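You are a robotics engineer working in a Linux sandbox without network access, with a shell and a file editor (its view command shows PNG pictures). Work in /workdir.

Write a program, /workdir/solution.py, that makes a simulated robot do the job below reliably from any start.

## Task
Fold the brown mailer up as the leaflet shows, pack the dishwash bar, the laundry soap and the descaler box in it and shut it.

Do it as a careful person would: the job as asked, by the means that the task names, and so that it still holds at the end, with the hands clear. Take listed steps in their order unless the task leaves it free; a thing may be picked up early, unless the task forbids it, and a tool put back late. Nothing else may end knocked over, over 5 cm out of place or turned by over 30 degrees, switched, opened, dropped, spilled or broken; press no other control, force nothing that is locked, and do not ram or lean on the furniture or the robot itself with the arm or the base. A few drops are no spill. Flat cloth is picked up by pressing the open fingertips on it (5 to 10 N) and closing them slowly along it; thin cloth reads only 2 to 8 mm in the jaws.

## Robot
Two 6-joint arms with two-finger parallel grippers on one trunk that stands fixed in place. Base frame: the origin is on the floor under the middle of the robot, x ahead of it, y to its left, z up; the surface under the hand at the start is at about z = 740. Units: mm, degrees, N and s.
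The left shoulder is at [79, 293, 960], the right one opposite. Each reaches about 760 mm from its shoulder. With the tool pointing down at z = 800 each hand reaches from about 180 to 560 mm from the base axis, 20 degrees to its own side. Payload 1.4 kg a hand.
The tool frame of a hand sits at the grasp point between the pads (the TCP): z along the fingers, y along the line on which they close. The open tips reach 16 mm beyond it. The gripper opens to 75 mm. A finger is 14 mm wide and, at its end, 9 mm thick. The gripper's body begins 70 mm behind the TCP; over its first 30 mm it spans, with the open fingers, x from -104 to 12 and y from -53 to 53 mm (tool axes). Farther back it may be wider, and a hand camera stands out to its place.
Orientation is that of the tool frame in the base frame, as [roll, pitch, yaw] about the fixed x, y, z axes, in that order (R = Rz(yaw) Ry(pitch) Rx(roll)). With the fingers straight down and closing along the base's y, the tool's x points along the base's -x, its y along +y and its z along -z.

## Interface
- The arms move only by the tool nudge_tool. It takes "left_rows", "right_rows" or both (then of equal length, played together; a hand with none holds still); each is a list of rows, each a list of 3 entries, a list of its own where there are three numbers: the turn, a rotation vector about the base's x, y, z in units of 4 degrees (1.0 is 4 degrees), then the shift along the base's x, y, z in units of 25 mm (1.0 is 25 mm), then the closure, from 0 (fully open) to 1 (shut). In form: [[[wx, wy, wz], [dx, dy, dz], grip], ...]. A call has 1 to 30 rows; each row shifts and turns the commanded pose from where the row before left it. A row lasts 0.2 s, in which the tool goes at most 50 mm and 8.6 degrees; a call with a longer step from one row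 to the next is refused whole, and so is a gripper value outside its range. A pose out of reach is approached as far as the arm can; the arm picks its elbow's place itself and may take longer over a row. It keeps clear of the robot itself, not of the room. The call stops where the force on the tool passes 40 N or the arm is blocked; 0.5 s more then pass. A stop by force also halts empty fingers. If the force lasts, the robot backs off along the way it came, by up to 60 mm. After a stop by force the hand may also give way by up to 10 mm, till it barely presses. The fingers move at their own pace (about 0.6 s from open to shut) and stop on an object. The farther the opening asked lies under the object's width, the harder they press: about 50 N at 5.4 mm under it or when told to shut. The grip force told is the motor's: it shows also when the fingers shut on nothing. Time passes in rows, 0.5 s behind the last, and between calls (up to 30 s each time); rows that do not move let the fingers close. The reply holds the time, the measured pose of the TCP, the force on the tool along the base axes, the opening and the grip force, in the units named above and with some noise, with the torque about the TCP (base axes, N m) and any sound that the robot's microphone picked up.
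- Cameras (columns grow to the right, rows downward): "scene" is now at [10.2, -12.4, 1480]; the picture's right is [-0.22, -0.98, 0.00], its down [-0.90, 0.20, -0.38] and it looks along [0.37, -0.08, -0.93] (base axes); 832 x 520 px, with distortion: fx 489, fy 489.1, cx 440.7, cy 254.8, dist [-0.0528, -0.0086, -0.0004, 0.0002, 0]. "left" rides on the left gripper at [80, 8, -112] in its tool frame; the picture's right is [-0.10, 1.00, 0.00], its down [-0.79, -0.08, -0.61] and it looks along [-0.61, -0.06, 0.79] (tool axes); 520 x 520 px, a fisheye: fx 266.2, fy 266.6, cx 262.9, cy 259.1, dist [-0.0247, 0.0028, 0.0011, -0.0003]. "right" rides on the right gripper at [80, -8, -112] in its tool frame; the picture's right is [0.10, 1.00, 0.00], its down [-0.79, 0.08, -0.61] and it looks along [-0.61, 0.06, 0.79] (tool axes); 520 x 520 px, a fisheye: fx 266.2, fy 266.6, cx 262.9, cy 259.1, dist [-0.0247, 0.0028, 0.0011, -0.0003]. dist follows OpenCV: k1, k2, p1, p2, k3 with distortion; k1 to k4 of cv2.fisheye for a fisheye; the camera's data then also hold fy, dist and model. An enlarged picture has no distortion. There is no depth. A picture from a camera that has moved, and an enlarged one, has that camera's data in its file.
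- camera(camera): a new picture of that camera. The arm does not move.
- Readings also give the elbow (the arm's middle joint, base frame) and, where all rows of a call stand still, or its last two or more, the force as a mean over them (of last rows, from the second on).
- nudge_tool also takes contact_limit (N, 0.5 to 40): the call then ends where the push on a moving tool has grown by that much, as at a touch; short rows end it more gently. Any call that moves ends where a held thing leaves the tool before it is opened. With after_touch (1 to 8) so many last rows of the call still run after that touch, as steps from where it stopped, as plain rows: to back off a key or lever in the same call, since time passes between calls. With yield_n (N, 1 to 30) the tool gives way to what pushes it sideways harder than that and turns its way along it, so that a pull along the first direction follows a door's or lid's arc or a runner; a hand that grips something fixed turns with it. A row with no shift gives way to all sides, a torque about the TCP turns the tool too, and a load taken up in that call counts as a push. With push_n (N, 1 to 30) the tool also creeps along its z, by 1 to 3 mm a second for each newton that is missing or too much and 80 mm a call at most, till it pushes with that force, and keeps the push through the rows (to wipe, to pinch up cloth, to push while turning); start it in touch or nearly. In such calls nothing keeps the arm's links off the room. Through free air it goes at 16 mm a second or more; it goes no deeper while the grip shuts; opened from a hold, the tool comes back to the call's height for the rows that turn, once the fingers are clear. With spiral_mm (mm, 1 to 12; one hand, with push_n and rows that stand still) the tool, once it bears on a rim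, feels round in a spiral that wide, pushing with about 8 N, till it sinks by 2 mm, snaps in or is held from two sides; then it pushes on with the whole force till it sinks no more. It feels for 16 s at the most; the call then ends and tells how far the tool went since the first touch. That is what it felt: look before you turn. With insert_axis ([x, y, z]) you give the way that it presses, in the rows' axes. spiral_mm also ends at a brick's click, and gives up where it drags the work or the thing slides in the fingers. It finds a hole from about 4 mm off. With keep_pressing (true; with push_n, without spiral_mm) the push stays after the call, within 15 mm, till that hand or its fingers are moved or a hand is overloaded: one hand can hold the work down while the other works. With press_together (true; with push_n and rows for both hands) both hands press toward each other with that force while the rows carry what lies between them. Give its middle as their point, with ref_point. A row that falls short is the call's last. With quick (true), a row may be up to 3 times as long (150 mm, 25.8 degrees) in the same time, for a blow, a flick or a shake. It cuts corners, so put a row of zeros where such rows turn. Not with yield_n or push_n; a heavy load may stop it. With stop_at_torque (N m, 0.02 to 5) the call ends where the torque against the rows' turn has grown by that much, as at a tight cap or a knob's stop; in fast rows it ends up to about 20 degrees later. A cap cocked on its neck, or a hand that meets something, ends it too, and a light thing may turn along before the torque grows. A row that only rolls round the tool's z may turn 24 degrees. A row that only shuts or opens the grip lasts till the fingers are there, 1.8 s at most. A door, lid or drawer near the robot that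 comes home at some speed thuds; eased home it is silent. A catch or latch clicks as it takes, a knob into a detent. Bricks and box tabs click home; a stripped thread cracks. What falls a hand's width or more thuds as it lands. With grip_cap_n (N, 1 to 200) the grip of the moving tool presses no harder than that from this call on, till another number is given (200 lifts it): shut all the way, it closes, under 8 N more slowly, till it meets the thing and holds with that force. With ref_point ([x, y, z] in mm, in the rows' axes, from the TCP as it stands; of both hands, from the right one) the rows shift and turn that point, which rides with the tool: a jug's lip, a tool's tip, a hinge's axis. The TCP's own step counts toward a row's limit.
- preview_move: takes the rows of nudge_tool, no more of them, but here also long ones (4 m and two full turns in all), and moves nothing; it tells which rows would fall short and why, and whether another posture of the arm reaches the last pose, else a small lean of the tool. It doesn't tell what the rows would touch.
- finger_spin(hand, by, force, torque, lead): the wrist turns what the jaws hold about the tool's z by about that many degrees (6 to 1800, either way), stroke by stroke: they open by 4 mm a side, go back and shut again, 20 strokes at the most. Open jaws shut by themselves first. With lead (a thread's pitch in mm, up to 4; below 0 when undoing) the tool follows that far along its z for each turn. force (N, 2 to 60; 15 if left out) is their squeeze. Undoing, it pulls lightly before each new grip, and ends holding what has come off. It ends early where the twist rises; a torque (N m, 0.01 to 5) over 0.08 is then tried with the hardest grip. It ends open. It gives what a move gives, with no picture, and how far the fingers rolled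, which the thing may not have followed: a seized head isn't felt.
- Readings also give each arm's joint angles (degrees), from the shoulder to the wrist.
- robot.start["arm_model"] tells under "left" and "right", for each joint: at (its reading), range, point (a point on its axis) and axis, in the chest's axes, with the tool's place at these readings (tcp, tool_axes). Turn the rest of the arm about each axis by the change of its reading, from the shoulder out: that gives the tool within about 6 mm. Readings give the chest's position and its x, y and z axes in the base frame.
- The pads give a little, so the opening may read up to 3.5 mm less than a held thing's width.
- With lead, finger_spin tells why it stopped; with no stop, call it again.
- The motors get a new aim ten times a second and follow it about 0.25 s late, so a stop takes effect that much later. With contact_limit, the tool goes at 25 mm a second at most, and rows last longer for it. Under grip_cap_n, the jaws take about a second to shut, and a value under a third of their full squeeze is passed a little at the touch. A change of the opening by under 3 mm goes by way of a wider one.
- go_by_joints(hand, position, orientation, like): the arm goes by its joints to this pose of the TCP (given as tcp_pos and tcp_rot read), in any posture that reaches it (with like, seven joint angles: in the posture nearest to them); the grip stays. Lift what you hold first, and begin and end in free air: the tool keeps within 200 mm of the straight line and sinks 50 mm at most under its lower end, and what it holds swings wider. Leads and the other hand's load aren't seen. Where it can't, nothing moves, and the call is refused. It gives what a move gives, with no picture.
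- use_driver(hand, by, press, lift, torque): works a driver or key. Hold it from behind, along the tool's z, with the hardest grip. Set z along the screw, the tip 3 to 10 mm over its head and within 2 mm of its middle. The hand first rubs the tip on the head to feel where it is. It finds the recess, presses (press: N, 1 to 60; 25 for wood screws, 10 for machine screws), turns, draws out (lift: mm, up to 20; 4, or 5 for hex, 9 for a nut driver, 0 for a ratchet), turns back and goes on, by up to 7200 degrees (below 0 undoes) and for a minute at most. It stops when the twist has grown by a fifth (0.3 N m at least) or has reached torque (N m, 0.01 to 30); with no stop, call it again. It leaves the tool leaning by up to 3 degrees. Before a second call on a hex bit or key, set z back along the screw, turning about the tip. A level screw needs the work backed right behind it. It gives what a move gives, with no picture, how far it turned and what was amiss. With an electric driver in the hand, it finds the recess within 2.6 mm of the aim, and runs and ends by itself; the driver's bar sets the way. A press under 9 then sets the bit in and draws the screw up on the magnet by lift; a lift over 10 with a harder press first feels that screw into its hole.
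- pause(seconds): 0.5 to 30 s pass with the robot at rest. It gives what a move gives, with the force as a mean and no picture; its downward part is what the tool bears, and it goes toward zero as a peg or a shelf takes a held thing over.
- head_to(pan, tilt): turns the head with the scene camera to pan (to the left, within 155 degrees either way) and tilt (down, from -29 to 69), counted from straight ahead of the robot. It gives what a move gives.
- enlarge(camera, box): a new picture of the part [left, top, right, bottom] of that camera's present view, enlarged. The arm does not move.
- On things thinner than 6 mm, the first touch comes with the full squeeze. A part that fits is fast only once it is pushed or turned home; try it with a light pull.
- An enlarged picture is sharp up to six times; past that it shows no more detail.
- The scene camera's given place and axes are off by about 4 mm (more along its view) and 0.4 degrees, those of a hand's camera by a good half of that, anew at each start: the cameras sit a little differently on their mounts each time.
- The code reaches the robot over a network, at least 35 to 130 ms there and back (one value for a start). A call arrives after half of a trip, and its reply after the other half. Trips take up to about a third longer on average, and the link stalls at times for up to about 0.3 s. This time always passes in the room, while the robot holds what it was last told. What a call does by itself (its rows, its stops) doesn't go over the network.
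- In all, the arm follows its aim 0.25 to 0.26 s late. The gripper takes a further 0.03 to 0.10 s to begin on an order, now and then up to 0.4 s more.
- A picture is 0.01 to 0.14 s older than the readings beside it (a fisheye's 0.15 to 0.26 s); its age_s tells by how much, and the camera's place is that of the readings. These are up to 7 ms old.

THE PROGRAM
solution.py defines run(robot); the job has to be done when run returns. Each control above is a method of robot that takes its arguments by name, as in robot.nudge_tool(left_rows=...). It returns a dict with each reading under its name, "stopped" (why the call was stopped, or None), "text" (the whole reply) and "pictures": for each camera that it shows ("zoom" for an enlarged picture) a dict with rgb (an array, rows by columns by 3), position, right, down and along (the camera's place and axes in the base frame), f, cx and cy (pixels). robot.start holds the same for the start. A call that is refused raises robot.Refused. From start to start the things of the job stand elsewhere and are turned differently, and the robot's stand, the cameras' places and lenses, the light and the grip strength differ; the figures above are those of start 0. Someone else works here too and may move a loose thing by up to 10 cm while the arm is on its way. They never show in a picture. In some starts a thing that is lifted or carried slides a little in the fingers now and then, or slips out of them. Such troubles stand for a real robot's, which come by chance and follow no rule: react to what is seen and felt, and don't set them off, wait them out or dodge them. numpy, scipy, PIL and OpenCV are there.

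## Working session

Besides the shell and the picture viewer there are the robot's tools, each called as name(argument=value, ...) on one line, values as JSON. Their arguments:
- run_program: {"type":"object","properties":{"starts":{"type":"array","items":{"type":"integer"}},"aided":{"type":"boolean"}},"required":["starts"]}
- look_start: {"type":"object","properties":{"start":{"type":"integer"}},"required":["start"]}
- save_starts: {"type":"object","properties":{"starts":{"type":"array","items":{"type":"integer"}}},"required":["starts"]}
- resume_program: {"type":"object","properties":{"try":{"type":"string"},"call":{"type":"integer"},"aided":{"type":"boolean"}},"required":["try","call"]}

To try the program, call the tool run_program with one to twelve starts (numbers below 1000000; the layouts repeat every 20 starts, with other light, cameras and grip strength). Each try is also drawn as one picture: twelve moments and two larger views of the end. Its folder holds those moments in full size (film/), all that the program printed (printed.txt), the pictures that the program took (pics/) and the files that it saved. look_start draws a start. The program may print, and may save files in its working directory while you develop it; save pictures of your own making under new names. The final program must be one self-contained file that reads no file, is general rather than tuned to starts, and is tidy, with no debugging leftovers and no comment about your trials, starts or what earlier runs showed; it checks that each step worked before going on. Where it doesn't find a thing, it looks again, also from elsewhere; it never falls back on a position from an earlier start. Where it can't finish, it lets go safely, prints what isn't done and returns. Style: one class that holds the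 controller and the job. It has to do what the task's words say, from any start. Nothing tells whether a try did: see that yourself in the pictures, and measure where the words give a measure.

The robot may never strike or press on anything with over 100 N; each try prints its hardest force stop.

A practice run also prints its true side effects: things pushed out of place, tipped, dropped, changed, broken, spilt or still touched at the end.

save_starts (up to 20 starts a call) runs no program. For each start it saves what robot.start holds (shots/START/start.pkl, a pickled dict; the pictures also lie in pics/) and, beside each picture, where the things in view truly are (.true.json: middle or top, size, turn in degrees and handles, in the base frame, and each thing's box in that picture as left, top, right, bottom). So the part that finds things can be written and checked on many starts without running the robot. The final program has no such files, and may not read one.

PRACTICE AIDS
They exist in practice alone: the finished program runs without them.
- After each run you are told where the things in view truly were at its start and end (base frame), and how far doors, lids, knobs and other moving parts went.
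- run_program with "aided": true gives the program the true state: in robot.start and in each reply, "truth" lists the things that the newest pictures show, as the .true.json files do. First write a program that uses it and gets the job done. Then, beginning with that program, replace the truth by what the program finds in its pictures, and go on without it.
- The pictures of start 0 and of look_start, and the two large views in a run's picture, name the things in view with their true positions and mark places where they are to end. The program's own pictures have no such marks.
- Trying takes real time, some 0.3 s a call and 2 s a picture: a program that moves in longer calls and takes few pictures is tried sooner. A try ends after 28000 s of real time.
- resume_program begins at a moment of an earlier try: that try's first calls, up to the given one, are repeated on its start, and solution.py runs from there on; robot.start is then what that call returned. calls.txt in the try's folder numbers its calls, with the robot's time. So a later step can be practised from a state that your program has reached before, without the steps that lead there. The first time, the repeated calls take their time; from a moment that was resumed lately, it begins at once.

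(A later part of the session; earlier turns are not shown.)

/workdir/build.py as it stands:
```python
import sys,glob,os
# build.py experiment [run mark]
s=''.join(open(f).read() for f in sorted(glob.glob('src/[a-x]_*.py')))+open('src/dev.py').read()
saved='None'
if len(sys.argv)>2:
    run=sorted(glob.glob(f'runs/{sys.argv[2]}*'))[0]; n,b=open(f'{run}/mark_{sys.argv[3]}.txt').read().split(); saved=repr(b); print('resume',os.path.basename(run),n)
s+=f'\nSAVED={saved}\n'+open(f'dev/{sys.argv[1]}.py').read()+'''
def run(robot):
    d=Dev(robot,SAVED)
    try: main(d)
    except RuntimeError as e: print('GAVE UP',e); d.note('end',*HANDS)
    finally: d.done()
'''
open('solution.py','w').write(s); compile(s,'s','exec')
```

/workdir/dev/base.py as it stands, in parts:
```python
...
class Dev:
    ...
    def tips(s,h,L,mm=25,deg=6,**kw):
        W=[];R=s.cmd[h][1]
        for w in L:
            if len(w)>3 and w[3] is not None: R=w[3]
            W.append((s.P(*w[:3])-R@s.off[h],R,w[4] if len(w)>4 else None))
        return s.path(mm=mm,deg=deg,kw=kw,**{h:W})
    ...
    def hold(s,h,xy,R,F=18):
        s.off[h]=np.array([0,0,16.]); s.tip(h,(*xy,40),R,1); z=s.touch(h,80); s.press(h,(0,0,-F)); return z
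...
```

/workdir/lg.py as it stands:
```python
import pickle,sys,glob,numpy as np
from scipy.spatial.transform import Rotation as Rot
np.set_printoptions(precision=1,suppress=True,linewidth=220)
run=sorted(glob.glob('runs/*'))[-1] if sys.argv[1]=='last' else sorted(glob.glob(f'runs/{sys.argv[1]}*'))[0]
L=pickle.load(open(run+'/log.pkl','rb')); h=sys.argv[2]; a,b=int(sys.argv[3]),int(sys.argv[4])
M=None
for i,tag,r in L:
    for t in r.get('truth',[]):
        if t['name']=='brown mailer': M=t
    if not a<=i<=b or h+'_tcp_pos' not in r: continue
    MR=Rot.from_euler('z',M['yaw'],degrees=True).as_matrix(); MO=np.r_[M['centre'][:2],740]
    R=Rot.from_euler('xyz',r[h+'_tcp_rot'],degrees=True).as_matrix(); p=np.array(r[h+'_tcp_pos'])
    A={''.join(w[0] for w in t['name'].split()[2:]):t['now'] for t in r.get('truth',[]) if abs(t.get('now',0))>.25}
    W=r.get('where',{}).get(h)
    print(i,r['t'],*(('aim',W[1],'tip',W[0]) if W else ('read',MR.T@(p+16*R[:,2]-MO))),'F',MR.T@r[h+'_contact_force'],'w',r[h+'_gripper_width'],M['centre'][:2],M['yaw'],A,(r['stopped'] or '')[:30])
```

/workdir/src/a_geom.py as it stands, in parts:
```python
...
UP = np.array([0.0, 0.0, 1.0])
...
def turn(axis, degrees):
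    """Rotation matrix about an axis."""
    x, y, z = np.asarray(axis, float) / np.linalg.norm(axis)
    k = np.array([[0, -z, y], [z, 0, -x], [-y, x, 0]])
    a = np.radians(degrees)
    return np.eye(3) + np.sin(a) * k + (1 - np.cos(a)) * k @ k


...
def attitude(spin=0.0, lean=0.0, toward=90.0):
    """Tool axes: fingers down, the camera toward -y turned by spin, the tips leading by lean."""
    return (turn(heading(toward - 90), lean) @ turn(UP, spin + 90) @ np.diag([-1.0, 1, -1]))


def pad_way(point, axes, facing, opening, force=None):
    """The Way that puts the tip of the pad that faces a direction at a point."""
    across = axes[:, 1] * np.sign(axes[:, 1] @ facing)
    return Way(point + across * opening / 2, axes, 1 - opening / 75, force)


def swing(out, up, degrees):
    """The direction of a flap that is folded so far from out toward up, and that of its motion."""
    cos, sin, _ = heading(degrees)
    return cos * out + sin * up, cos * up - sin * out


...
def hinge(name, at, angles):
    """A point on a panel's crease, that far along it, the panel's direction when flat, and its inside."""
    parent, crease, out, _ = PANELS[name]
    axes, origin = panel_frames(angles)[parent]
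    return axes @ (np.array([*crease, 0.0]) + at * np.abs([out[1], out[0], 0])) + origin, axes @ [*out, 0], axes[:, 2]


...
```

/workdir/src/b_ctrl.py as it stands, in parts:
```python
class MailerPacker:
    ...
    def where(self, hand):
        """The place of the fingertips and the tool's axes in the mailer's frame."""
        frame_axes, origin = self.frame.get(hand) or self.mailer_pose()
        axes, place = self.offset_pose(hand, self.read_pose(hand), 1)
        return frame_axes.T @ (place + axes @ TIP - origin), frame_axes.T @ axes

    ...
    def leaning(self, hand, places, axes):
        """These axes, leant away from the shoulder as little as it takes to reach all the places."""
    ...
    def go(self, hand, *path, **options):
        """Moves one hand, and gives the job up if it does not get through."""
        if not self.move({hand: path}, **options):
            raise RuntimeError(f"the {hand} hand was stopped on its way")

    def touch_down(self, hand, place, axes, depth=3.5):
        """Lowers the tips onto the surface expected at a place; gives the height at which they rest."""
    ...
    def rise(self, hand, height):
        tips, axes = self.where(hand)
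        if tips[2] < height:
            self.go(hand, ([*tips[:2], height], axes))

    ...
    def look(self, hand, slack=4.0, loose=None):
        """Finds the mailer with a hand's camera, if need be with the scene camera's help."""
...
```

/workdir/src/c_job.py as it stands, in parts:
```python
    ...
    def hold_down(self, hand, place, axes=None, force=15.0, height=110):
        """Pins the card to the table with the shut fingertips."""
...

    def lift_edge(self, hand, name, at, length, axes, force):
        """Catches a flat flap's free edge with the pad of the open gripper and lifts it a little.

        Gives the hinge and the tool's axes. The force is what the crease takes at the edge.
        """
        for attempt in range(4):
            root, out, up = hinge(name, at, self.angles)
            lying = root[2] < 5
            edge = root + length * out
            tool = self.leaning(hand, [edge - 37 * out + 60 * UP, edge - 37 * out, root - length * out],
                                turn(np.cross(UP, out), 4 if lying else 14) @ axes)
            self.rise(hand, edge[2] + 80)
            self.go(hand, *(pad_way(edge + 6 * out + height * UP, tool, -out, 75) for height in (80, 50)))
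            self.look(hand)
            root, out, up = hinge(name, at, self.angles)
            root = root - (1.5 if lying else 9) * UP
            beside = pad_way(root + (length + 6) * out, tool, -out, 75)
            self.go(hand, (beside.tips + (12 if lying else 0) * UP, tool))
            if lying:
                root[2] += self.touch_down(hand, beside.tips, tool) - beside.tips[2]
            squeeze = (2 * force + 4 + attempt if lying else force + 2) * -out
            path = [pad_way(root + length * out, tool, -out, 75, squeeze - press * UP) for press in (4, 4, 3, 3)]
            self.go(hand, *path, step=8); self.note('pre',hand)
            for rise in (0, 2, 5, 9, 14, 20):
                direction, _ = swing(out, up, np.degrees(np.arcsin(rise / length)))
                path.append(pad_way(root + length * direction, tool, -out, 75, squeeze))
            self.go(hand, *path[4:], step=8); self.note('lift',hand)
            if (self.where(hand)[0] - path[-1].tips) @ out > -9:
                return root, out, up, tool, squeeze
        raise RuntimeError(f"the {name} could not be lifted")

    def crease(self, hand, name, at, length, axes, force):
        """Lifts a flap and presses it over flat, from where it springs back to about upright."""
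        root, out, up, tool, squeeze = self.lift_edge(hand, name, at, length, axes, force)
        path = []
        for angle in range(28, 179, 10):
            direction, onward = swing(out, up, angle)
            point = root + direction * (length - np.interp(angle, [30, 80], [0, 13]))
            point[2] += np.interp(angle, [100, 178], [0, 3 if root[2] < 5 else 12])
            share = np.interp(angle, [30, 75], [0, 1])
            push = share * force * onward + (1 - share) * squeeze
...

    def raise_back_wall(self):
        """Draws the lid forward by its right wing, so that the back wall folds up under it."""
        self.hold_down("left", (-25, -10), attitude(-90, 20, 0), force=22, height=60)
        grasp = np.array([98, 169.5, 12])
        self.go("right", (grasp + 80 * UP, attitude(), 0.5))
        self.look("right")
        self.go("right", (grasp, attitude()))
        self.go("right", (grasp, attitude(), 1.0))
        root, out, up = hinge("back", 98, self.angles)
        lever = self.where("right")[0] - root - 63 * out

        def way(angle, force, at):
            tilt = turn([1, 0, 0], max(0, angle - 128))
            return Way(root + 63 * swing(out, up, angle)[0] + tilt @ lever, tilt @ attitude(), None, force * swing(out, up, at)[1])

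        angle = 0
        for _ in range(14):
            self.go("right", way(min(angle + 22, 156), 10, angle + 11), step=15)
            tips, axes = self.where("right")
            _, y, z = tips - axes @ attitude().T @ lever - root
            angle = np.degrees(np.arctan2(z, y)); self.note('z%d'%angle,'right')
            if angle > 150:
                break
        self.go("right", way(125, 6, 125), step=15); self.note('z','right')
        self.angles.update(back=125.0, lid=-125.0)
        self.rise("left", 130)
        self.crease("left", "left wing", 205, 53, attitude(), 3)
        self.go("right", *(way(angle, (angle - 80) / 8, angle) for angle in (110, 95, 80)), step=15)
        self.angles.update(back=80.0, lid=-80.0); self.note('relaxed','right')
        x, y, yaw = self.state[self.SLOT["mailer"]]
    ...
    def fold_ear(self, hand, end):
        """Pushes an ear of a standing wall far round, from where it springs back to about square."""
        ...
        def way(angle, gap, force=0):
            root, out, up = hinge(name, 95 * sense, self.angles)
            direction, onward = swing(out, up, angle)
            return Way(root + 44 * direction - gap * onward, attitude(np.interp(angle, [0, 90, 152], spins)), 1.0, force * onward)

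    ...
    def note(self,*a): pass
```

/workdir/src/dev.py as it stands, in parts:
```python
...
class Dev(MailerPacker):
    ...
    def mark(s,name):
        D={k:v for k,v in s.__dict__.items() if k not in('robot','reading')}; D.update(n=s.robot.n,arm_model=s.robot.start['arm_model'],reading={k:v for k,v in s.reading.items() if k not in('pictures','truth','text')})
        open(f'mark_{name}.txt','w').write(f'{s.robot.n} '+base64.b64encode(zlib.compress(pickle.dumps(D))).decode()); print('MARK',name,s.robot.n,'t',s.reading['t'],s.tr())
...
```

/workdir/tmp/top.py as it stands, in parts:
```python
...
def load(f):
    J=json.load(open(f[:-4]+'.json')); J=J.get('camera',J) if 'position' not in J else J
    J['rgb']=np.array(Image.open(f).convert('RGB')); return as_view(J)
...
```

```bash
cd /workdir && python3 - <<'EOF'
s=open('src/c_job.py').read()
a=s.index('    def lift_edge'); b=s.index('    def raise_back_wall')
new='''    def lift_edge(self, hand, name, at, length, axes, force):
        """Lifts a flap's free edge to 45 degrees with the outer pad of the open gripper.

        A lying flap is first bent up by friction alone; what stays of that bend lets the pad
        get a deeper hold. The force is what the crease takes at the edge.
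        """
        root, out, up = hinge(name, at, self.angles)
        lying, bent = root[2] < 5, False
        edge = root + length * out
        tool = self.leaning(hand, [edge - 37 * out + 60 * UP, edge - 37 * out, root - 60 * out],
                            turn(np.cross(UP, out), 4 if lying else 14) @ axes)
        squeeze = -out * (2 * force + 4 if lying else force + 2)
        for _ in range(6):
            if not bent:
                self.rise(hand, edge[2] + 80)
                self.go(hand, *(pad_way(edge + 6 * out + height * UP, tool, -out, 75) for height in (80, 50)))
                self.look(hand, loose={name: 5})
                root, out, up = hinge(name, at, self.angles)
                root = root - (1.5 if lying else 9) * UP
                edge = root + length * out
            beside = pad_way(edge + 6 * out, tool, -out, 75)
            self.go(hand, *((beside.tips + height * UP, tool) for height in (25, 10 if lying else 0)))
            if lying:
                root[2] += self.touch_down(hand, beside.tips, tool) - beside.tips[2]
            deep = bent or not lying
            path = [pad_way(root + length * out, tool, -out, 75, squeeze - press * UP) for press in (4, 4, 3, 3)]
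            for angle in (6, 11, 16, 22, 29, 37, 45) if deep else (0, 2, 5, 10, 15, 22):
                point = root + length * swing(out, up, angle)[0] - (np.interp(angle, [6, 45], [5, 8]) if bent else 0) * UP
                path.append(pad_way(point, tool, -out, 75, squeeze))
            self.go(hand, *path, step=10); self.note('lift',hand)
            bent = (self.where(hand)[0] - path[-1].tips) @ out > -9
            if bent and deep:
                return root, out, up, tool, squeeze
            self.go(hand, pad_way(root + length * swing(out, up, 8)[0] + 8 * out, tool, -out, 75) if bent
                    else (path[-1].tips + 30 * UP, tool), step=20)
        raise RuntimeError(f"the {name} could not be lifted")

    def crease(self, hand, name, at, length, axes, force):
        """Lifts a flap and presses it over flat, from where it springs back to about upright."""
        root, out, up, tool, squeeze = self.lift_edge(hand, name, at, length, axes, force)
        path = []
        for angle in range(58, 179, 12):
            direction, onward = swing(out, up, angle)
            point = root + direction * (length - 13) + np.interp(angle, [58, 90], [7, 0]) * out
            point[2] += np.interp(angle, [100, 178], [0, 3 if root[2] < 5 else 12])
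            share = np.interp(angle, [45, 80], [0, 1])
            push = share * force * onward + (1 - share) * squeeze
            path.append(pad_way(point, tool, -out, np.interp(angle, [60, 120], [75, 30]), push))
        for k in range(0,len(path),4):
            self.go(hand, *path[k:k+4], step=20); self.note(name, hand)
        self.go(hand, (path[-1].tips + 80 * UP, tool))
        self.angles[name] = 88.0

'''
s=s[:a]+new+s[b:]
s=s.replace('way(min(angle + 22, 156), 10, angle + 11)','way(min(angle + 22, 148), 10, angle + 11)').replace('if angle > 150:','if angle > 140:')
open('src/c_job.py','w').write(s)
EOF
python3 build.py x9 017_start14 slid
```

```text
resume 017_start14 30
```

resume_program(try="017_start14", call=30, aided=true)

```text
start 14: the program ran to its end; ended at 123 s after 53 calls; force stops 0; side effects: parcel is still touched; picture: runs/029_start14/film.png
truly, at the start (base frame, mm): brown mailer middle [324.0, -141.0, 741.0], turned -85.0 degrees; dishwash bar middle [511.0, 231.0, 752.0], turned 101.0 degrees; brown mailer inside top [328.0, -141.0, 743.0], turned -85.0 degrees; laundry soap middle [428.0, 210.0, 752.0], turned 104.0 degrees; descaler box middle [346.0, 190.0, 752.0], turned 107.0 degrees; brown mailer left outer wall middle [312.0, -2.0, 741.0], turned to 0.0 degrees (shut 90.0, open 0.0); brown mailer back wall middle [422.0, -132.0, 741.0], turned to -0.0 degrees (shut 90.0, open 0.0); brown mailer front wall middle [227.0, -150.0, 741.0], turned to 0.0 degrees (shut 90.0, open 0.0); brown mailer left wall top middle [309.0, 33.0, 741.0], turned to 0.0 degrees (shut 90.0, open 0.0); brown mailer left back ear middle [409.0, 2.0, 741.0], turned to 0.0 degrees (shut 90.0, open 0.0); brown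 mailer left front ear middle [216.0, -15.0, 741.0], turned to -0.0 degrees (shut 90.0, open 0.0); bath cleaner card middle [246.0, 574.0, 778.0], turned -90.0 degrees; shelf divider middle [310.0, 397.0, 775.0], turned 0.0 degrees; brown mailer left inner wall middle [306.0, 67.0, 741.0], turned to 0.0 degrees (shut 90.0, open 0.0); shelf divider middle [360.0, 397.0, 775.0], turned 0.0 degrees; brown mailer right outer wall middle [336.0, -280.0, 741.0], turned to 0.0 degrees (shut 90.0, open 0.0)
truly, at the end (base frame, mm): brown mailer middle [323.0, -187.0, 741.0], turned -90.0 degrees; dishwash bar middle [511.0, 231.0, 752.0], turned 101.0 degrees; brown mailer inside top [327.0, -187.0, 743.0], turned -90.0 degrees; laundry soap middle [428.0, 210.0, 752.0], turned 104.0 degrees; descaler box middle [346.0, 190.0, 752.0], turned 107.0 degrees; brown mailer right front ear middle [227.0, -323.0, 743.0], turned to 1.0 degrees (shut 90.0, open 0.0); brown mailer back wall middle [405.0, -186.0, 769.0], turned to 59.7 degrees (shut 90.0, open 0.0); brown mailer left outer wall middle [322.0, -47.0, 742.0], turned to 0.6 degrees (shut 90.0, open 0.0); brown mailer left back ear middle [404.0, -51.0, 767.0], turned to -1.6 degrees (shut 90.0, open 0.0); brown mailer front wall middle [225.0, -188.0, 742.0], turned to 0.9 degrees (shut 90.0, open 0.0); brown mailer right outer wall middle [324.0, -327.0, 742.0], turned to 0.0 degrees (shut 90.0, open 0.0); brown mailer left wall top middle [321.0, -12.0, 742.0], turned to 0.0 degrees (shut 90.0, open 0.0); brown mailer right wall top middle [324.0, -362.0, 742.0], turned to 0.0 degrees (shut 90.0, open 0.0); brown mailer lid middle [486.0, -186.0, 788.0], turned to -66.7 degrees (shut 90.0, open 0.0); brown mailer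 left front ear middle [225.0, -53.0, 742.0], turned to 1.0 degrees (shut 90.0, open 0.0); brown mailer left lid wing middle [489.0, -88.0, 811.0], turned to 87.8 degrees (shut 90.0, open 0.0)
truly, parts that move: brown mailer left outer wall turns from 90 (shut) to 0 (open) degrees: 0 at the start, 0 to 1.1 on the way, 0.6 at the end; brown mailer back wall turns from 90 (shut) to 0 (open) degrees: -0 at the start, -0 to 142 on the way, 59.7 at the end; brown mailer front wall turns from 90 (shut) to 0 (open) degrees: 0 at the start, 0 to 1.9 on the way, 0.9 at the end; brown mailer left wall top turns from 90 (shut) to 0 (open) degrees: 0 at the start, 0 to 0 on the way, 0 at the end; brown mailer left back ear turns from 90 (shut) to 0 (open) degrees: 0 at the start, -13.8 to 0.1 on the way, -1.6 at the end; brown mailer left front ear turns from 90 (shut) to 0 (open) degrees: -0 at the start, -0 to 1 on the way, 1 at the end; brown mailer left inner wall turns from 90 (shut) to 0 (open) degrees: 0 at the start, 0 to 0 on the way, 0 at the end; brown mailer right outer wall turns from 90 (shut) to 0 (open) degrees: 0 at the start, 0 to 2 on the way, 0 at the end
ing 47 t 70.5 [[275.0, -180.0, 742.0] -88.0  rlw=91]
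  touch left [-25. -10.   3.] 4.4 lean 20
  look 53 right 193 0.95 chg [ 1.9  4.9  0.1  0.  -0.1  1.2] M [ 269.  -183.7  -86.8] rw=88
56 z20 r:[ 97.1 164.3  34.7] F[ -1.   5. -12.] w1.9 [[274.0, -179.0, 743.0] -87.0 1 rlw=90 bw=14 l=-15 fw=1]
57 z39 r:[ 97.7 154.4  53.4] F[  0.   6. -10.] w1.9 [[274.0, -179.0, 743.0] -87.0 2 rlw=90 bw=32 l=-32 fw=2]
58 z62 r:[100.2 133.9  66.5] F[ 1.  7. -8.] w1.9 [[272.0, -180.0, 742.0] -89.0  rlw=91 bw=55 l=-54 fw=1]
59 z89 r:[ 99.9 105.7  75.8] F[ 0.  8. -1.] w1.9 [[272.0, -180.0, 741.0] -89.0  rlw=91 bw=82 l=-82 fw=1]
60 z119 r:[98.5 71.4 70.2] F[-0.  8. -1.] w1.9 [[272.0, -180.0, 741.0] -89.0  rlw=90 bw=114 l=-115 fw=1]
61 z147 r:[97.4 41.3 59.6] F[2. 7. 9.] w1.9 [[272.0, -180.0, 741.0] -89.0  lbe=-13 rbe=-13 rlw=89 bw=142 l=-129 fw=1]
62 z r:[98.  60.7 63.9] F[-1.  1.  3.] w1.9 [[272.0, -180.0, 741.0] -89.0  lbe=-2 rbe=-2 rlw=91 bw=126 l=-126 fw=1]
  look 66 left 133 0.83 chg [-23.3  -5.8   0.3   0.4   0.4  -0.5] M [ 252.3 -189.5  -86.9] rw=88 b=121 l=-124 lw=1
68 lift l:[-95.4 113.2  89.4] F[-6. -2.  0.] w74.9 [[244.0, -186.0, 745.0] -88.0 2 lbe=-2 rbe=-2 row=2 llw=34 rlw=94 bw=116 l=-120 fw=1?]
69 left wing l:[-70.3 113.   88.7] F[-4. -2.  1.] w49.8 [[238.0, -193.0, 741.0] -88.0  lbe=-2 rbe=-2 llw=75 rlw=93 bw=112 l=-118 fw=1?]
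70 left wing l:[-54.7 110.6  76. ] F[-3. -1.  3.] w30.6 [[238.0, -193.0, 741.0] -88.0  lbe=-2 rbe=-2 llw=132 rlw=93 bw=112 l=-117 fw=1?]
71 left wing l:[-46.8 108.2  61.1] F[-3. -2.  5.] w30.2 [[237.0, -193.0, 741.0] -88.0  lbe=-2 rbe=-2 llw=172 rlw=93 bw=112 l=-118 fw=1?]
73 relaxed r:[ 98.6 114.3  73.3] F[-1. -2. -1.] w1.9 [[243.0, -187.0, 742.0] -87.0  lbe=-2 rbe=-2 llw=88 rlw=90 bw=70 l=-70 fw=1? rfe=1]
  look 77 right 146 0.57 chg [ 4.5 -2.1 -1.4 -0.2 -0.1  0.9] M [ 337.8 -193.3  -89.1] rw=90 b=82 l=-90 lw=92
MARK z 77 t 111.8 [[323.0, -187.0, 741.0] -90.0  lbe=-2 rbe=-2 llw=88 rlw=89 bw=60 l=-67 rfe=1?]
  touch left [-50.  12.   3.] 2.7 lean 24
  look 82 right 74 0.62 chg [-20.7   1.4   0.1  -0.1   0.1   0.2] M [ 320.8 -191.7  -89.1] rw=93 b=77 l=-92 lw=92 f=2
   SHORT 83 right hand out of reach, approached as far as the arm can: row 1 (row 1: the arm would meet the robot's body; short by 16.0 mm and 0.0 degrees)
GAVE UP the right hand was stopped on its way
83 end l:[-54.4  27.9   2.5] F[ 1. -0. 21.] w0.1 r:[ 86.3 -86.6  42. ] F[-1.  1. -1.] w75.1 [[323.0, -187.0, 741.0] -90.0  lbe=-2 rbe=-2? llw=88 rlw=89? bw=60 l=-67 lfe=1 rfe=1]
```

View /workdir/runs/029_start14/film.png

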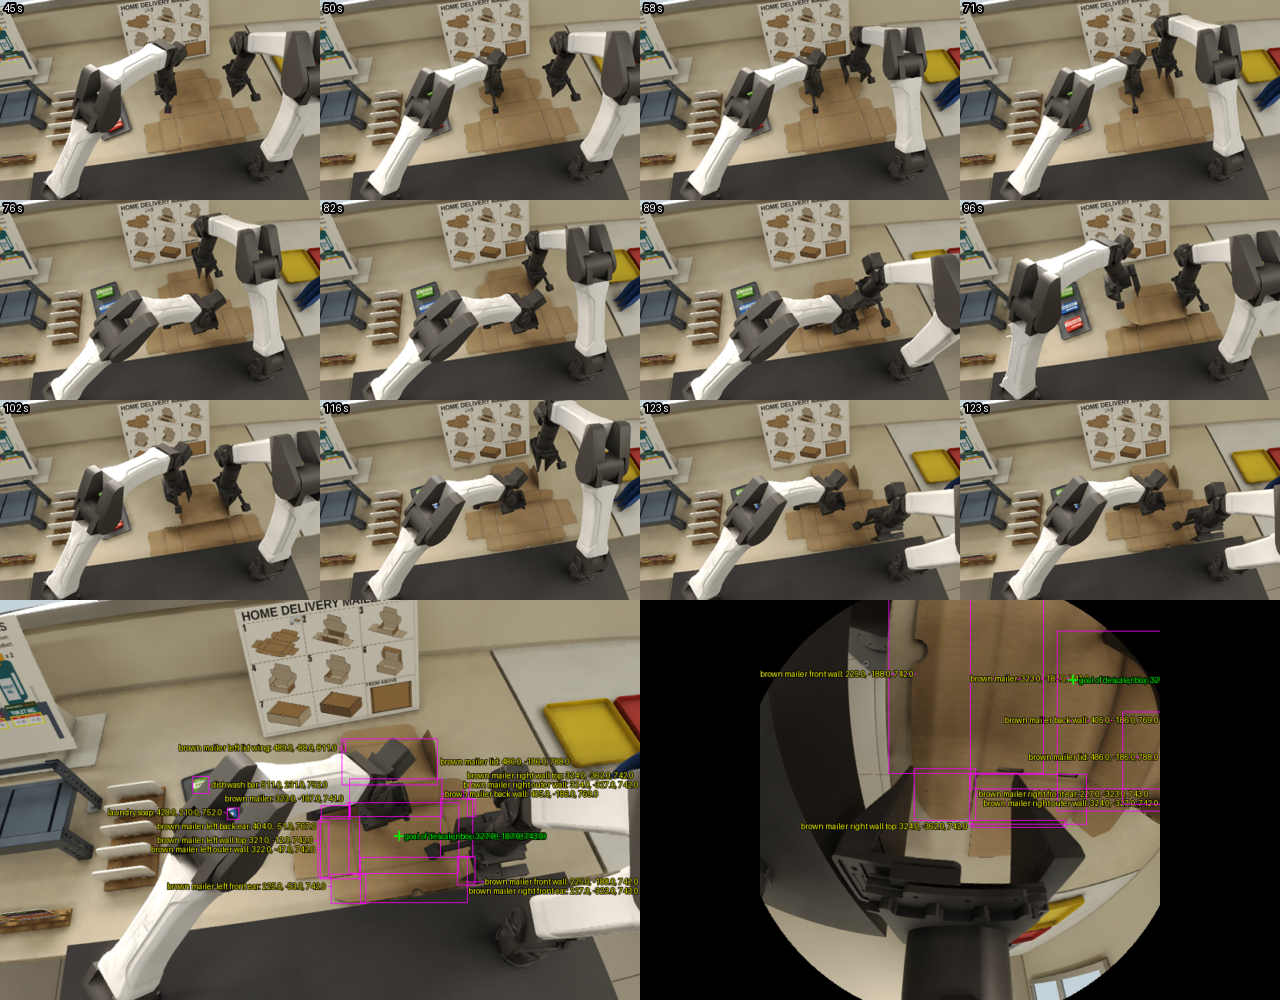

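```bash
cd /workdir && head -12 runs/029_start14/printed.txt; python3 lg.py 029 right 72 84 | cut -c1-200; python3 lg.py 029 left 77 84 | cut -c1-200
```

```text
  touch left [-60. 165.   3.] 1.2 lean 20
  look 36 right 126 0.98 chg [-1.  -2.2 -1.   0.1  0.1  0.5] M [ 269.  -185.   -87.9] rw=1
  touch right [118.6 205.    2.6] -0.6 lean 4
39 lift r:[105.6 204.9  20.6] F[ 8.  1. -1.] w75.2 [[275.0, -180.0, 742.0] -88.0  rlw=18]
  touch right [118.6 205.    2.6] -0.8 lean 4
43 lift r:[ 97.6 205.7  31.9] F[9. 1. 3.] w75.0 [[275.0, -180.0, 742.0] -88.0  rlw=36]
44 right wing r:[ 69.7 205.1  41. ] F[ 3. -0.  1.] w49.9 [[275.0, -180.0, 742.0] -88.0  rlw=89]
45 right wing r:[ 50.7 204.4  26.5] F[ 2. -0.  2.] w29.8 [[275.0, -180.0, 742.0] -88.0  rlw=140]
46 right wing r:[ 42.7 204.4   7.2] F[-0.  1.  7.] w30.0 [[275.0, -180.0, 742.0] -88.0  rlw=172]
MARK wing 47 t 70.5 [[275.0, -180.0, 742.0] -88.0  rlw=91]
  touch left [-25. -10.   3.] 4.4 lean 20
  look 53 right 193 0.95 chg [ 1.9  4.9  0.1  0.  -0.1  1.2] M [ 269.  -183.7  -86.8] rw=88
72 106.5 aim [94.  64.1 66.4] tip [100.8  60.7  67.5] F [2.6 0.8 5.3] w 1.9 [236.0, -192.0] -88.0 {'rlw': 92.7, 'rbe': -1.9, 'llw': 88.2, 'l': -117.6, 'bw': 112.2, 'row': 0.4, 'lbe': -1.6, 'rfe': 1.2}
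73 108.2 aim [ 98.1 116.   74.4] tip [ 98.6 114.3  73.3] F [-0.8 -1.9 -0.6] w 1.9 [243.0, -187.0] -87.0 {'rlw': 89.9, 'rbe': -1.9, 'llw': 87.9, 'l': -69.5, 'bw': 69.6, 'lbe': -1.6, 'row': 0.3, 'low': 
74 109.7 aim [108.7 193.1  74.4] tip [109.6 191.3  74.4] F [-0.5 -3.5  0.6] w 1.9 [323.0, -187.0] -90.0 {'rlw': 89.1, 'rbe': -1.9, 'l': -66.6, 'bw': 66.7, 'llw': 87.8, 'lbe': -1.6, 'row': 0.3, 'low': 
75 110.8 aim [108.7 193.1  74.4] tip [109.6 191.7  74.2] F [ 0.6 -0.9  0.4] w 30.0 [323.0, -187.0] -90.0 {'rlw': 88.6, 'rbe': -1.9, 'l': -66.7, 'bw': 59.7, 'lbe': -1.6, 'llw': 87.8, 'low': 0.6} 
76 111.8 aim [109.6 191.7 150. ] tip [108.1 189.9 150.2] F [0.4 2.7 0.4] w 30.0 [323.0, -187.0] -90.0 {'rlw': 88.6, 'bw': 59.7, 'rbe': -1.9, 'l': -66.7, 'lbe': -1.6, 'llw': 87.8, 'low': 0.6, 'fw': 0.9
78 116.0 aim [ 96.9 110.2 151.4] tip [ 95.8 108.3 152.3] F [ 0.3  0.2 -0.1] w 30.0 [323.0, -187.0] -90.0 {'bw': 59.7, 'low': 0.6, 'lbe': -1.6, 'rlw': 88.6, 'fw': 0.9, 'l': -66.7, 'llw': 87.8, 'lfe': 1
79 117.0 aim [ 96.9 110.2 151.4] tip [ 95.8 108.3 152.4] F [ 1.1  0.2 -0.4] w 30.0 [323.0, -187.0] -90.0 {'bw': 59.7, 'low': 0.6, 'lbe': -1.6, 'rlw': 88.6, 'fw': 0.9, 'l': -66.7, 'lfe': 1.0, 'llw': 87
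80 118.6 aim [ 96.9 110.2 151.4] tip [ 95.8 108.4 152.4] F [ 0.   0.3 -0.3] w 30.0 [323.0, -187.0] -90.0 {'bw': 59.7, 'low': 0.6, 'lbe': -1.6, 'rlw': 88.6, 'fw': 0.9, 'l': -66.7, 'lfe': 1.0, 'llw': 87
81 121.9 aim [ 85.  -97.4  54.1] tip [ 84.3 -96.2  55.9] F [0.1 1.5 0.8] w 75.1 [323.0, -187.0] -90.0 {'bw': 59.7, 'rfe': 1.0, 'low': 0.6, 'lbe': -1.6, 'fw': 0.9, 'l': -66.7, 'lfe': 1.0, 'llw': 87.8} 
83 123.0 aim [ 86.3 -86.6  42. ] tip [ 86.3 -86.6  42. ] F [-1.1  0.8 -1.3] w 75.1 [323.0, -187.0] -90.0 {'rfe': 1.0, 'bw': 59.7, 'low': 0.6, 'lbe': -1.6, 'fw': 0.9, 'l': -66.7, 'lfe': 1.0, 'llw': 87.
78 116.0 aim [-50.  12.  17.] tip [-50.6  11.7  17.3] F [-0.8  1.   0.5] w 0.1 [323.0, -187.0] -90.0 {'bw': 59.7, 'low': 0.6, 'lbe': -1.6, 'rlw': 88.6, 'fw': 0.9, 'l': -66.7, 'llw': 87.8, 'lfe': 1.0, 
79 117.0 aim [-50.   12.   -0.5] tip [-51.   10.9   5.7] F [-1.8 -1.4 11.9] w 0.1 [323.0, -187.0] -90.0 {'bw': 59.7, 'low': 0.6, 'lbe': -1.6, 'rlw': 88.6, 'fw': 0.9, 'l': -66.7, 'lfe': 1.0, 'llw': 87.
80 118.6 aim [-82.5  -5.8 -16.7] tip [-54.9   9.4   2.8] F [-0.1 -0.7 20.2] w 0.1 [323.0, -187.0] -90.0 {'bw': 59.7, 'low': 0.6, 'lbe': -1.6, 'rlw': 88.6, 'fw': 0.9, 'l': -66.7, 'lfe': 1.0, 'llw': 87.
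81 121.9 aim [-82.9  -3.6 -16.6] tip [-55.5   9.8   2.5] F [-0.3 -1.8 20.8] w 0.1 [323.0, -187.0] -90.0 {'bw': 59.7, 'rfe': 1.0, 'low': 0.6, 'lbe': -1.6, 'fw': 0.9, 'l': -66.7, 'lfe': 1.0, 'llw': 87.8
83 123.0 aim [-82.   14.5 -16.6] tip [-54.4  27.9   2.5] F [ 0.8 -0.  21.1] w 0.1 [323.0, -187.0] -90.0 {'rfe': 1.0, 'bw': 59.7, 'low': 0.6, 'lbe': -1.6, 'fw': 0.9, 'l': -66.7, 'lfe': 1.0, 'llw': 87.8
```

```bash
cd /workdir && python3 - <<'EOF'
import json,glob,collections
C=collections.Counter()
for i in range(20):
    f=glob.glob(f'shots/{i}/pics/*scene.true.json') or glob.glob(f'shots/{i}/*scene*.true.json')
    T=json.load(open(f[0])); T=T if isinstance(T,list) else T.get('things',T)
    for t in T: 
        if not t['name'].startswith('brown mailer '): C[t['name']]+=1
    M=[t for t in T if t['name']=='brown mailer'][0]; tr=[t for t in T if 'tray' in t['name']]
    print(i,M.get('centre'),M.get('yaw'),[(t['name'],t.get('centre'),t.get('yaw')) for t in tr])
print(C)
EOF
cat tmp/top.py
```

```text
0 [272.0, -117.0, 741.0] -77.0 [('picking tray', [446.0, 189.0, 745.0], 98.0)]
1 [221.0, -178.0, 741.0] -94.0 [('picking tray', [317.0, 180.0, 745.0], -91.0)]
2 [325.0, -84.0, 741.0] -100.0 [('picking tray', [486.0, 230.0, 745.0], 94.0)]
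3 [286.0, -107.0, 741.0] -83.0 [('picking tray', [373.0, 280.0, 745.0], 89.0)]
4 [285.0, -275.0, 741.0] -74.0 []
5 [302.0, -256.0, 741.0] -55.0 []
6 [282.0, -136.0, 741.0] -116.0 [('picking tray', [352.0, 254.0, 745.0], -105.0)]
7 [284.0, -142.0, 741.0] -83.0 [('picking tray', [346.0, 203.0, 745.0], -100.0)]
8 [235.0, -159.0, 741.0] -92.0 [('picking tray', [345.0, 267.0, 745.0], 74.0)]
9 [383.0, -268.0, 741.0] -71.0 []
10 [306.0, -153.0, 741.0] -72.0 [('picking tray', [520.0, 291.0, 745.0], 87.0)]
11 [285.0, -186.0, 741.0] -88.0 []
12 [376.0, -54.0, 741.0] -97.0 []
13 [332.0, -106.0, 741.0] -83.0 [('picking tray', [431.0, 230.0, 745.0], 75.0)]
14 [324.0, -141.0, 741.0] -85.0 []
15 [320.0, -86.0, 741.0] -61.0 [('picking tray', [357.0, 256.0, 745.0], -102.0)]
16 [271.0, -28.0, 741.0] -122.0 []
17 [333.0, -169.0, 741.0] -89.0 []
18 [266.0, -117.0, 741.0] -72.0 [('picking tray', [426.0, 241.0, 745.0], 79.0)]
19 [432.0, -200.0, 741.0] -97.0 []
Counter({'shelf divider': 41, 'brown mailer': 20, 'dishwash bar': 20, 'laundry soap': 20, 'descaler box': 20, 'picking tray': 11, 'bath cleaner card': 7, 'divider holder': 5, 'floor wash card': 4, 'card holder': 1})
import sys,pickle,glob,json
exec(open('src/a_geom.py').read())
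from PIL import Image
def load(f):
    J=json.load(open(f[:-4]+'.json')); J=J.get('camera',J) if 'position' not in J else J
    J['rgb']=np.array(Image.open(f).convert('RGB')); return as_view(J)
def top(v,z=740,x0=100,x1=800,y0=-560,y1=460,k=.6):
    X,Y=np.meshgrid(np.arange(x1,x0,-1/k),np.arange(y1,y0,-1/k),indexing='ij')
    u=project(v,np.stack([X,Y,X*0+z],-1)).astype(np.float32)
    im=cv2.remap(v['rgb'],u[...,0],u[...,1],cv2.INTER_LINEAR)
    for x in range(200,x1,100): cv2.line(im,(0,int((x1-x)*k)),(im.shape[1],int((x1-x)*k)),(0,255,255),1) if x in(600,) else cv2.line(im,(0,int((x1-x)*k)),(15,int((x1-x)*k)),(0,255,255),1)
    return im
if __name__=='__main__':
    ims=[top(load(f)) for f in sys.argv[1:]]
    while len(ims)%3: ims.append(ims[0]*0)
    Image.fromarray(np.vstack([np.hstack(ims[i:i+3]) for i in range(0,len(ims),3)])).save('tmp/a.png')
```

```bash
cd /workdir && cat > dev/x11.py <<'EOF'
def main(d):
    d.angles.update(back=60.,lid=-67.); d.state[18]-=15; d.frame={}
    d.go('right',([120,0,130],attitude(),1.0)); d.look('right')
    a=attitude()
    d.go('right',([0,0,20],a),([0,0,-2],a)); d.go('right',([0,36,-2],a),step=10); d.go('right',([0,30,20],a),([100,30,130],a))
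    d.state[18]+=25; d.look('right',slack=10); d.mark('out')
    d.hold_down('left',(-50,12),attitude(-90,20,0),force=22)
    d.crease('right','front',85,62.3,attitude(-90),4.5); d.look('right',loose={'front':12}); d.mark('front')
    d.hold_down('left',(-150,-25),force=15)
    d.fold_ear('right','back'); d.fold_ear('right','front'); d.mark('ears_r')
EOF
python3 build.py x11 029_start14 z
```

```text
resume 029_start14 77
```

resume_program(try="029_start14", call=77, aided=true)

```text
start 14: the program ran to its end; ended at 114 s after 3 calls; force stops 0; side effects: none; picture: runs/030_start14/film.png
truly, at the start (base frame, mm): brown mailer middle [324.0, -141.0, 741.0], turned -85.0 degrees; dishwash bar middle [511.0, 231.0, 752.0], turned 101.0 degrees; brown mailer inside top [328.0, -141.0, 743.0], turned -85.0 degrees; laundry soap middle [428.0, 210.0, 752.0], turned 104.0 degrees; descaler box middle [346.0, 190.0, 752.0], turned 107.0 degrees; brown mailer left outer wall middle [312.0, -2.0, 741.0], turned to 0.0 degrees (shut 90.0, open 0.0); brown mailer back wall middle [422.0, -132.0, 741.0], turned to -0.0 degrees (shut 90.0, open 0.0); brown mailer front wall middle [227.0, -150.0, 741.0], turned to 0.0 degrees (shut 90.0, open 0.0); brown mailer left wall top middle [309.0, 33.0, 741.0], turned to 0.0 degrees (shut 90.0, open 0.0); brown mailer left back ear middle [409.0, 2.0, 741.0], turned to 0.0 degrees (shut 90.0, open 0.0); brown mailer left front ear middle [216.0, -15.0, 741.0], turned to -0.0 degrees (shut 90.0, open 0.0); bath cleaner card middle [246.0, 574.0, 778.0], turned -90.0 degrees; shelf divider middle [310.0, 397.0, 775.0], turned 0.0 degrees; brown mailer left inner wall middle [306.0, 67.0, 741.0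], turned to 0.0 degrees (shut 90.0, open 0.0); shelf divider middle [360.0, 397.0, 775.0], turned 0.0 degrees; brown mailer right outer wall middle [336.0, -280.0, 741.0], turned to 0.0 degrees (shut 90.0, open 0.0)
truly, at the end (base frame, mm): brown mailer middle [324.0, -186.0, 741.0], turned -90.0 degrees; dishwash bar middle [511.0, 231.0, 752.0], turned 101.0 degrees; brown mailer inside top [328.0, -186.0, 743.0], turned -90.0 degrees; laundry soap middle [428.0, 210.0, 752.0], turned 104.0 degrees; descaler box middle [346.0, 190.0, 752.0], turned 107.0 degrees; brown mailer back wall middle [407.0, -185.0, 769.0], turned to 59.1 degrees (shut 90.0, open 0.0); brown mailer front wall middle [227.0, -186.0, 742.0], turned to 1.0 degrees (shut 90.0, open 0.0); brown mailer right outer wall middle [325.0, -326.0, 742.0], turned to 0.1 degrees (shut 90.0, open 0.0); brown mailer right back ear middle [407.0, -320.0, 767.0], turned to -1.5 degrees (shut 90.0, open 0.0); brown mailer right front ear middle [228.0, -321.0, 743.0], turned to 1.1 degrees (shut 90.0, open 0.0); brown mailer left back ear middle [407.0, -51.0, 767.0], turned to -1.2 degrees (shut 90.0, open 0.0); brown mailer right wall top middle [325.0, -361.0, 742.0], turned to 0.1 degrees (shut 90.0, open 0.0); brown mailer left lid wing middle [492.0, -87.0, 809.0], turned to 87.9 degrees (shut 90.0, open 0.0); brown mailer lid middle [487.0, -185.0, 786.0], turned to -67.7 degrees (shut 90.0, open 0.0); brown mailer left outer wall middle [324.0, -46.0, 742.0], turned to 0.6 degrees (shut 90.0, open 0.0); brown mailer right lid wing middle [493.0, -283.0, 809.0], turned to 88.6 degrees (shut 90.0, open 0.0)
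truly, parts that move: brown mailer left outer wall turns from 90 (shut) to 0 (open) degrees: 0 at the start, 0 to 0.8 on the way, 0.6 at the end; brown mailer back wall turns from 90 (shut) to 0 (open) degrees: -0 at the start, -0 to 141.1 on the way, 59.1 at the end; brown mailer front wall turns from 90 (shut) to 0 (open) degrees: 0 at the start, 0 to 1.9 on the way, 1 at the end; brown mailer left wall top turns from 90 (shut) to 0 (open) degrees: 0 at the start, 0 to 0.1 on the way, 0.1 at the end; brown mailer left back ear turns from 90 (shut) to 0 (open) degrees: 0 at the start, -11.7 to 0.1 on the way, -1.2 at the end; brown mailer left front ear turns from 90 (shut) to 0 (open) degrees: -0 at the start, -0 to 0.4 on the way, 0.4 at the end; brown mailer left inner wall turns from 90 (shut) to 0 (open) degrees: 0 at the start, 0 to 0 on the way, -0 at the end; brown mailer right outer wall turns from 90 (shut) to 0 (open) degrees: 0 at the start, 0 to 1.8 on the way, 0.1 at the end
  look 79 right 257 0.98 chg [-6.2  3.1  1.7  0.1  0.1 -0.2] M [ 317.2 -190.4  -89.4] rw=90 b=57 l=-66 lw=89
   SHORT 80 right hand out of reach, approached as far as the arm can: row 4 (row 4: the arm would meet the other arm; short by 42.0 mm and 0.0 degrees)
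GAVE UP the right hand was stopped on its way
80 end l:[-49.3  37.1 136.3] F[ 2.  2. -0.] w30.3 r:[31.5  1.8 52. ] F[ 0. -1.  1.] w0.1 [[324.0, -186.0, 741.0] -90.0  rlw=89 bw=59 rbe=-2 lbe=-1 l=-68 llw=88 fw=1 rfe=1]
```

```bash
cd /workdir && sed -i "s|    a=attitude()|    a=attitude(); d.go('left',([-180,30,150],attitude(0,15,0)))|" dev/x11.py && python3 build.py x11 029_start14 z
```

```text
resume 029_start14 77
```

resume_program(try="029_start14", call=77, aided=true)

```text
start 14: the program ran to its end; ended at 184 s after 50 calls; force stops 1, the hardest at 40 N; side effects: parcel is still touched; picture: runs/031_start14/film.png
truly, at the start (base frame, mm): brown mailer middle [324.0, -141.0, 741.0], turned -85.0 degrees; dishwash bar middle [511.0, 231.0, 752.0], turned 101.0 degrees; brown mailer inside top [328.0, -141.0, 743.0], turned -85.0 degrees; laundry soap middle [428.0, 210.0, 752.0], turned 104.0 degrees; descaler box middle [346.0, 190.0, 752.0], turned 107.0 degrees; brown mailer left outer wall middle [312.0, -2.0, 741.0], turned to 0.0 degrees (shut 90.0, open 0.0); brown mailer back wall middle [422.0, -132.0, 741.0], turned to -0.0 degrees (shut 90.0, open 0.0); brown mailer front wall middle [227.0, -150.0, 741.0], turned to 0.0 degrees (shut 90.0, open 0.0); brown mailer left wall top middle [309.0, 33.0, 741.0], turned to 0.0 degrees (shut 90.0, open 0.0); brown mailer left back ear middle [409.0, 2.0, 741.0], turned to 0.0 degrees (shut 90.0, open 0.0); brown mailer left front ear middle [216.0, -15.0, 741.0], turned to -0.0 degrees (shut 90.0, open 0.0); bath cleaner card middle [246.0, 574.0, 778.0], turned -90.0 degrees; shelf divider middle [310.0, 397.0, 775.0], turned 0.0 degrees; brown mailer left inner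 wall middle [306.0, 67.0, 741.0], turned to 0.0 degrees (shut 90.0, open 0.0); shelf divider middle [360.0, 397.0, 775.0], turned 0.0 degrees; brown mailer right outer wall middle [336.0, -280.0, 741.0], turned to 0.0 degrees (shut 90.0, open 0.0)
truly, at the end (base frame, mm): brown mailer middle [383.0, -166.0, 741.0], turned -58.0 degrees; dishwash bar middle [511.0, 231.0, 752.0], turned 101.0 degrees; brown mailer inside top [386.0, -164.0, 743.0], turned -58.0 degrees; laundry soap middle [428.0, 210.0, 752.0], turned 104.0 degrees; descaler box middle [346.0, 190.0, 752.0], turned 107.0 degrees; brown mailer right front ear middle [371.0, -331.0, 742.0], turned to 0.7 degrees (shut 90.0, open 0.0); brown mailer left outer wall middle [310.0, -47.0, 742.0], turned to 0.3 degrees (shut 90.0, open 0.0); brown mailer front wall middle [300.0, -217.0, 742.0], turned to 0.1 degrees (shut 90.0, open 0.0); brown mailer back wall middle [455.0, -122.0, 768.0], turned to 56.3 degrees (shut 90.0, open 0.0); brown mailer right outer wall middle [456.0, -285.0, 742.0], turned to 0.2 degrees (shut 90.0, open 0.0); brown mailer left wall top middle [291.0, -17.0, 742.0], turned to -0.1 degrees (shut 90.0, open 0.0); brown mailer left back ear middle [384.0, -7.0, 766.0], turned to -1.1 degrees (shut 90.0, open 0.0); brown mailer left front ear middle [230.0, -102.0, 742.0], turned to 1.2 degrees (shut 90.0, open 0.0); brown mailer right wall top middle [475.0, -315.0, 742.0], turned to -0.1 degrees (shut 90.0, open 0.0); brown mailer left inner wall middle [273.0, 12.0, 742.0], turned to -0.0 degrees (shut 90.0, open 0.0); brown mailer right inner wall middle [493.0, -344.0, 742.0], turned to -0.1 degrees (shut 90.0, open 0.0)
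truly, parts that move: brown mailer left outer wall turns from 90 (shut) to 0 (open) degrees: 0 at the start, 0 to 0.6 on the way, 0.3 at the end; brown mailer back wall turns from 90 (shut) to 0 (open) degrees: -0 at the start, -0 to 59.1 on the way, 56.3 at the end; brown mailer front wall turns from 90 (shut) to 0 (open) degrees: 0 at the start, 0 to 1 on the way, 0.1 at the end; brown mailer left wall top turns from 90 (shut) to 0 (open) degrees: 0 at the start, -0.1 to 0.1 on the way, -0.1 at the end; brown mailer left back ear turns from 90 (shut) to 0 (open) degrees: 0 at the start, -1.2 to 0 on the way, -1.1 at the end; brown mailer left front ear turns from 90 (shut) to 0 (open) degrees: -0 at the start, -0 to 1.3 on the way, 1.2 at the end; brown mailer left inner wall turns from 90 (shut) to 0 (open) degrees: 0 at the start, 0 to 0 on the way, -0 at the end; brown mailer right outer wall turns from 90 (shut) to 0 (open) degrees: 0 at the start, 0 to 0.5 on the way, 0.2 at the end
  look 79 right 256 0.98 chg [-6.3  2.9  1.8  0.2  0.1 -0.2] M [ 317.  -190.7  -89.4] rw=90 b=57 l=-66 lw=89
  look 84 right 264 0.95 chg [-13.2   1.9   1.7   0.    0.1  -0. ] M [ 328.7 -189.1  -89.4] rw=90 b=54 l=-65 lw=87
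MARK out 84 t 118.9 [[336.0, -185.0, 741.0] -90.0  rlw=88 bw=56 rbe=-2 lbe=-1 l=-68? llw=88? fw=1? rfe=1]
  touch left [-50.  12.   3.] 2.5 lean 20
  look 89 right 98 0.85 chg [-0.3  1.3  1.5 -0.  -0.1 -0.1] M [ 327.6 -188.1  -89.6] rw=89 b=53 l=-64 lw=87 f=2
  touch right [ 85.  -97.4   2.6] -1.6 lean 4
92 lift r:[ 90.3 -24.2  37.5] F[ 0. -1. -0.] w75.1 [[352.0, -179.0, 741.0] -81.0  rlw=88? bw=54 rbe=-1? lbe=-1 l=-68? llw=88?]
  look 96 right 89 0.88 chg [31.3 -8.9  0.2 -0.  -0.1  8.8] M [ 343.3 -183.5  -81.2] rw=89 b=52 l=-65 lw=87 f=1
  touch right [ 85.  -97.4   2.6] -1.4 lean 4
99 lift r:[ 96.1 -22.4  38.1] F[-0. -0. -1.] w74.8 [[360.0, -177.0, 741.0] -75.0  rlw=88? bw=53 rbe=-1 lbe=-1 l=-68? llw=88? lfe=1]
  look 103 right 114 0.98 chg [21.2 -5.7  0.   0.  -0.   6.4] M [ 352.2 -181.1  -75.1] rw=90 b=50 l=-65 lw=87 f=1
  touch right [ 85.  -97.4   2.6] -0.3 lean 4
106 lift r:[ 98.3 -25.2  37.9] F[-0. -1. -1.] w75.0 [[369.0, -173.0, 741.0] -69.0  rlw=88? bw=53 rbe=-1 lbe=-1 l=-68? llw=88? lfe=1]
  look 110 right 111 0.97 chg [20.5 -3.7  0.1  0.  -0.   6.3] M [ 360.  -177.9  -69.1] rw=91 b=49 l=-65 lw=87 f=1
  touch right [ 85.  -97.4   2.6] -0.8 lean 4
113 lift r:[100.5 -28.6  37.5] F[-0.  1. -2.] w75.0 [[374.0, -171.0, 741.0] -65.0  rlw=88? bw=54 rbe=-1 lbe=-1 l=-68? llw=88? lfe=1]
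  look 117 right 110 0.97 chg [15.3 -2.1  0.2  0.  -0.   4.5] M [ 365.7 -175.9  -64.8] rw=90 b=50 l=-65 lw=87 f=1
  touch right [ 85.  -97.4   2.6] -1.0 lean 4
120 lift r:[101.4 -30.4  36.5] F[ 0. -0. -2.] w75.0 [[379.0, -168.0, 741.0] -61.0  rlw=88? bw=56 rbe=-1 lbe=-1 l=-70? llw=88? lfe=1]
  look 124 right 111 0.97 chg [15.3 -0.8  0.1  0.1 -0.1  4.2] M [ 371.5 -173.6  -60.7] rw=90 b=51 l=-65 lw=87 f=0
  touch right [ 85.  -97.4   2.6] -0.6 lean 4
   STOP 127 stopped in row 13 (left hand): the force on the tool passed its limit at 40 N (the readings are from after the stop); the commanded pose is now the measured one
GAVE UP the right hand was stopped on its way
127 end l:[-52.2  -9.7   6.2] F[0. 1. 5.] w0.0 r:[ 86.5 -91.    4. ] F[-0.  1.  0.] w75.0 [[383.0, -166.0, 741.0] -58.0  rlw=88? bw=56 rbe=-1? lbe=-1 l=-72? llw=88? lfe=1]
```

```bash
cd /workdir && python3 - <<'EOF'
s=open('src/c_job.py').read()
s=s.replace('def crease(self, hand, name, at, length, axes, force):','def crease(self, hand, name, at, length, axes, force, drift=(0, 0, 0)):')
s=s.replace("            point[2] += np.interp(angle, [100, 178], [0, 3 if root[2] < 5 else 12])\n","            point[2] += np.interp(angle, [100, 178], [0, 3 if root[2] < 5 else 12])\n            point += np.interp(angle, [45, 94], [0, 1]) * np.array(drift)\n")
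s=s.replace('(2 * force + 4 if lying else force + 2)','(force + 6 if lying else force + 2)')
open('src/c_job.py','w').write(s)
EOF
cat > dev/x11.py <<'EOF'
def main(d):
    d.hold_down('left',(-50,35),attitude(-90,22,0),force=24)
    d.crease('right','front',25,62.3,attitude(-90),4.5,drift=(65,0,0)); d.look('right',loose={'front':12}); d.mark('front')
    d.hold_down('left',(-150,-25),force=15)
    d.fold_ear('right','back'); d.fold_ear('right','front'); d.mark('ears_r')
EOF
python3 build.py x11 031_start14 out
```

```text
resume 031_start14 84
```

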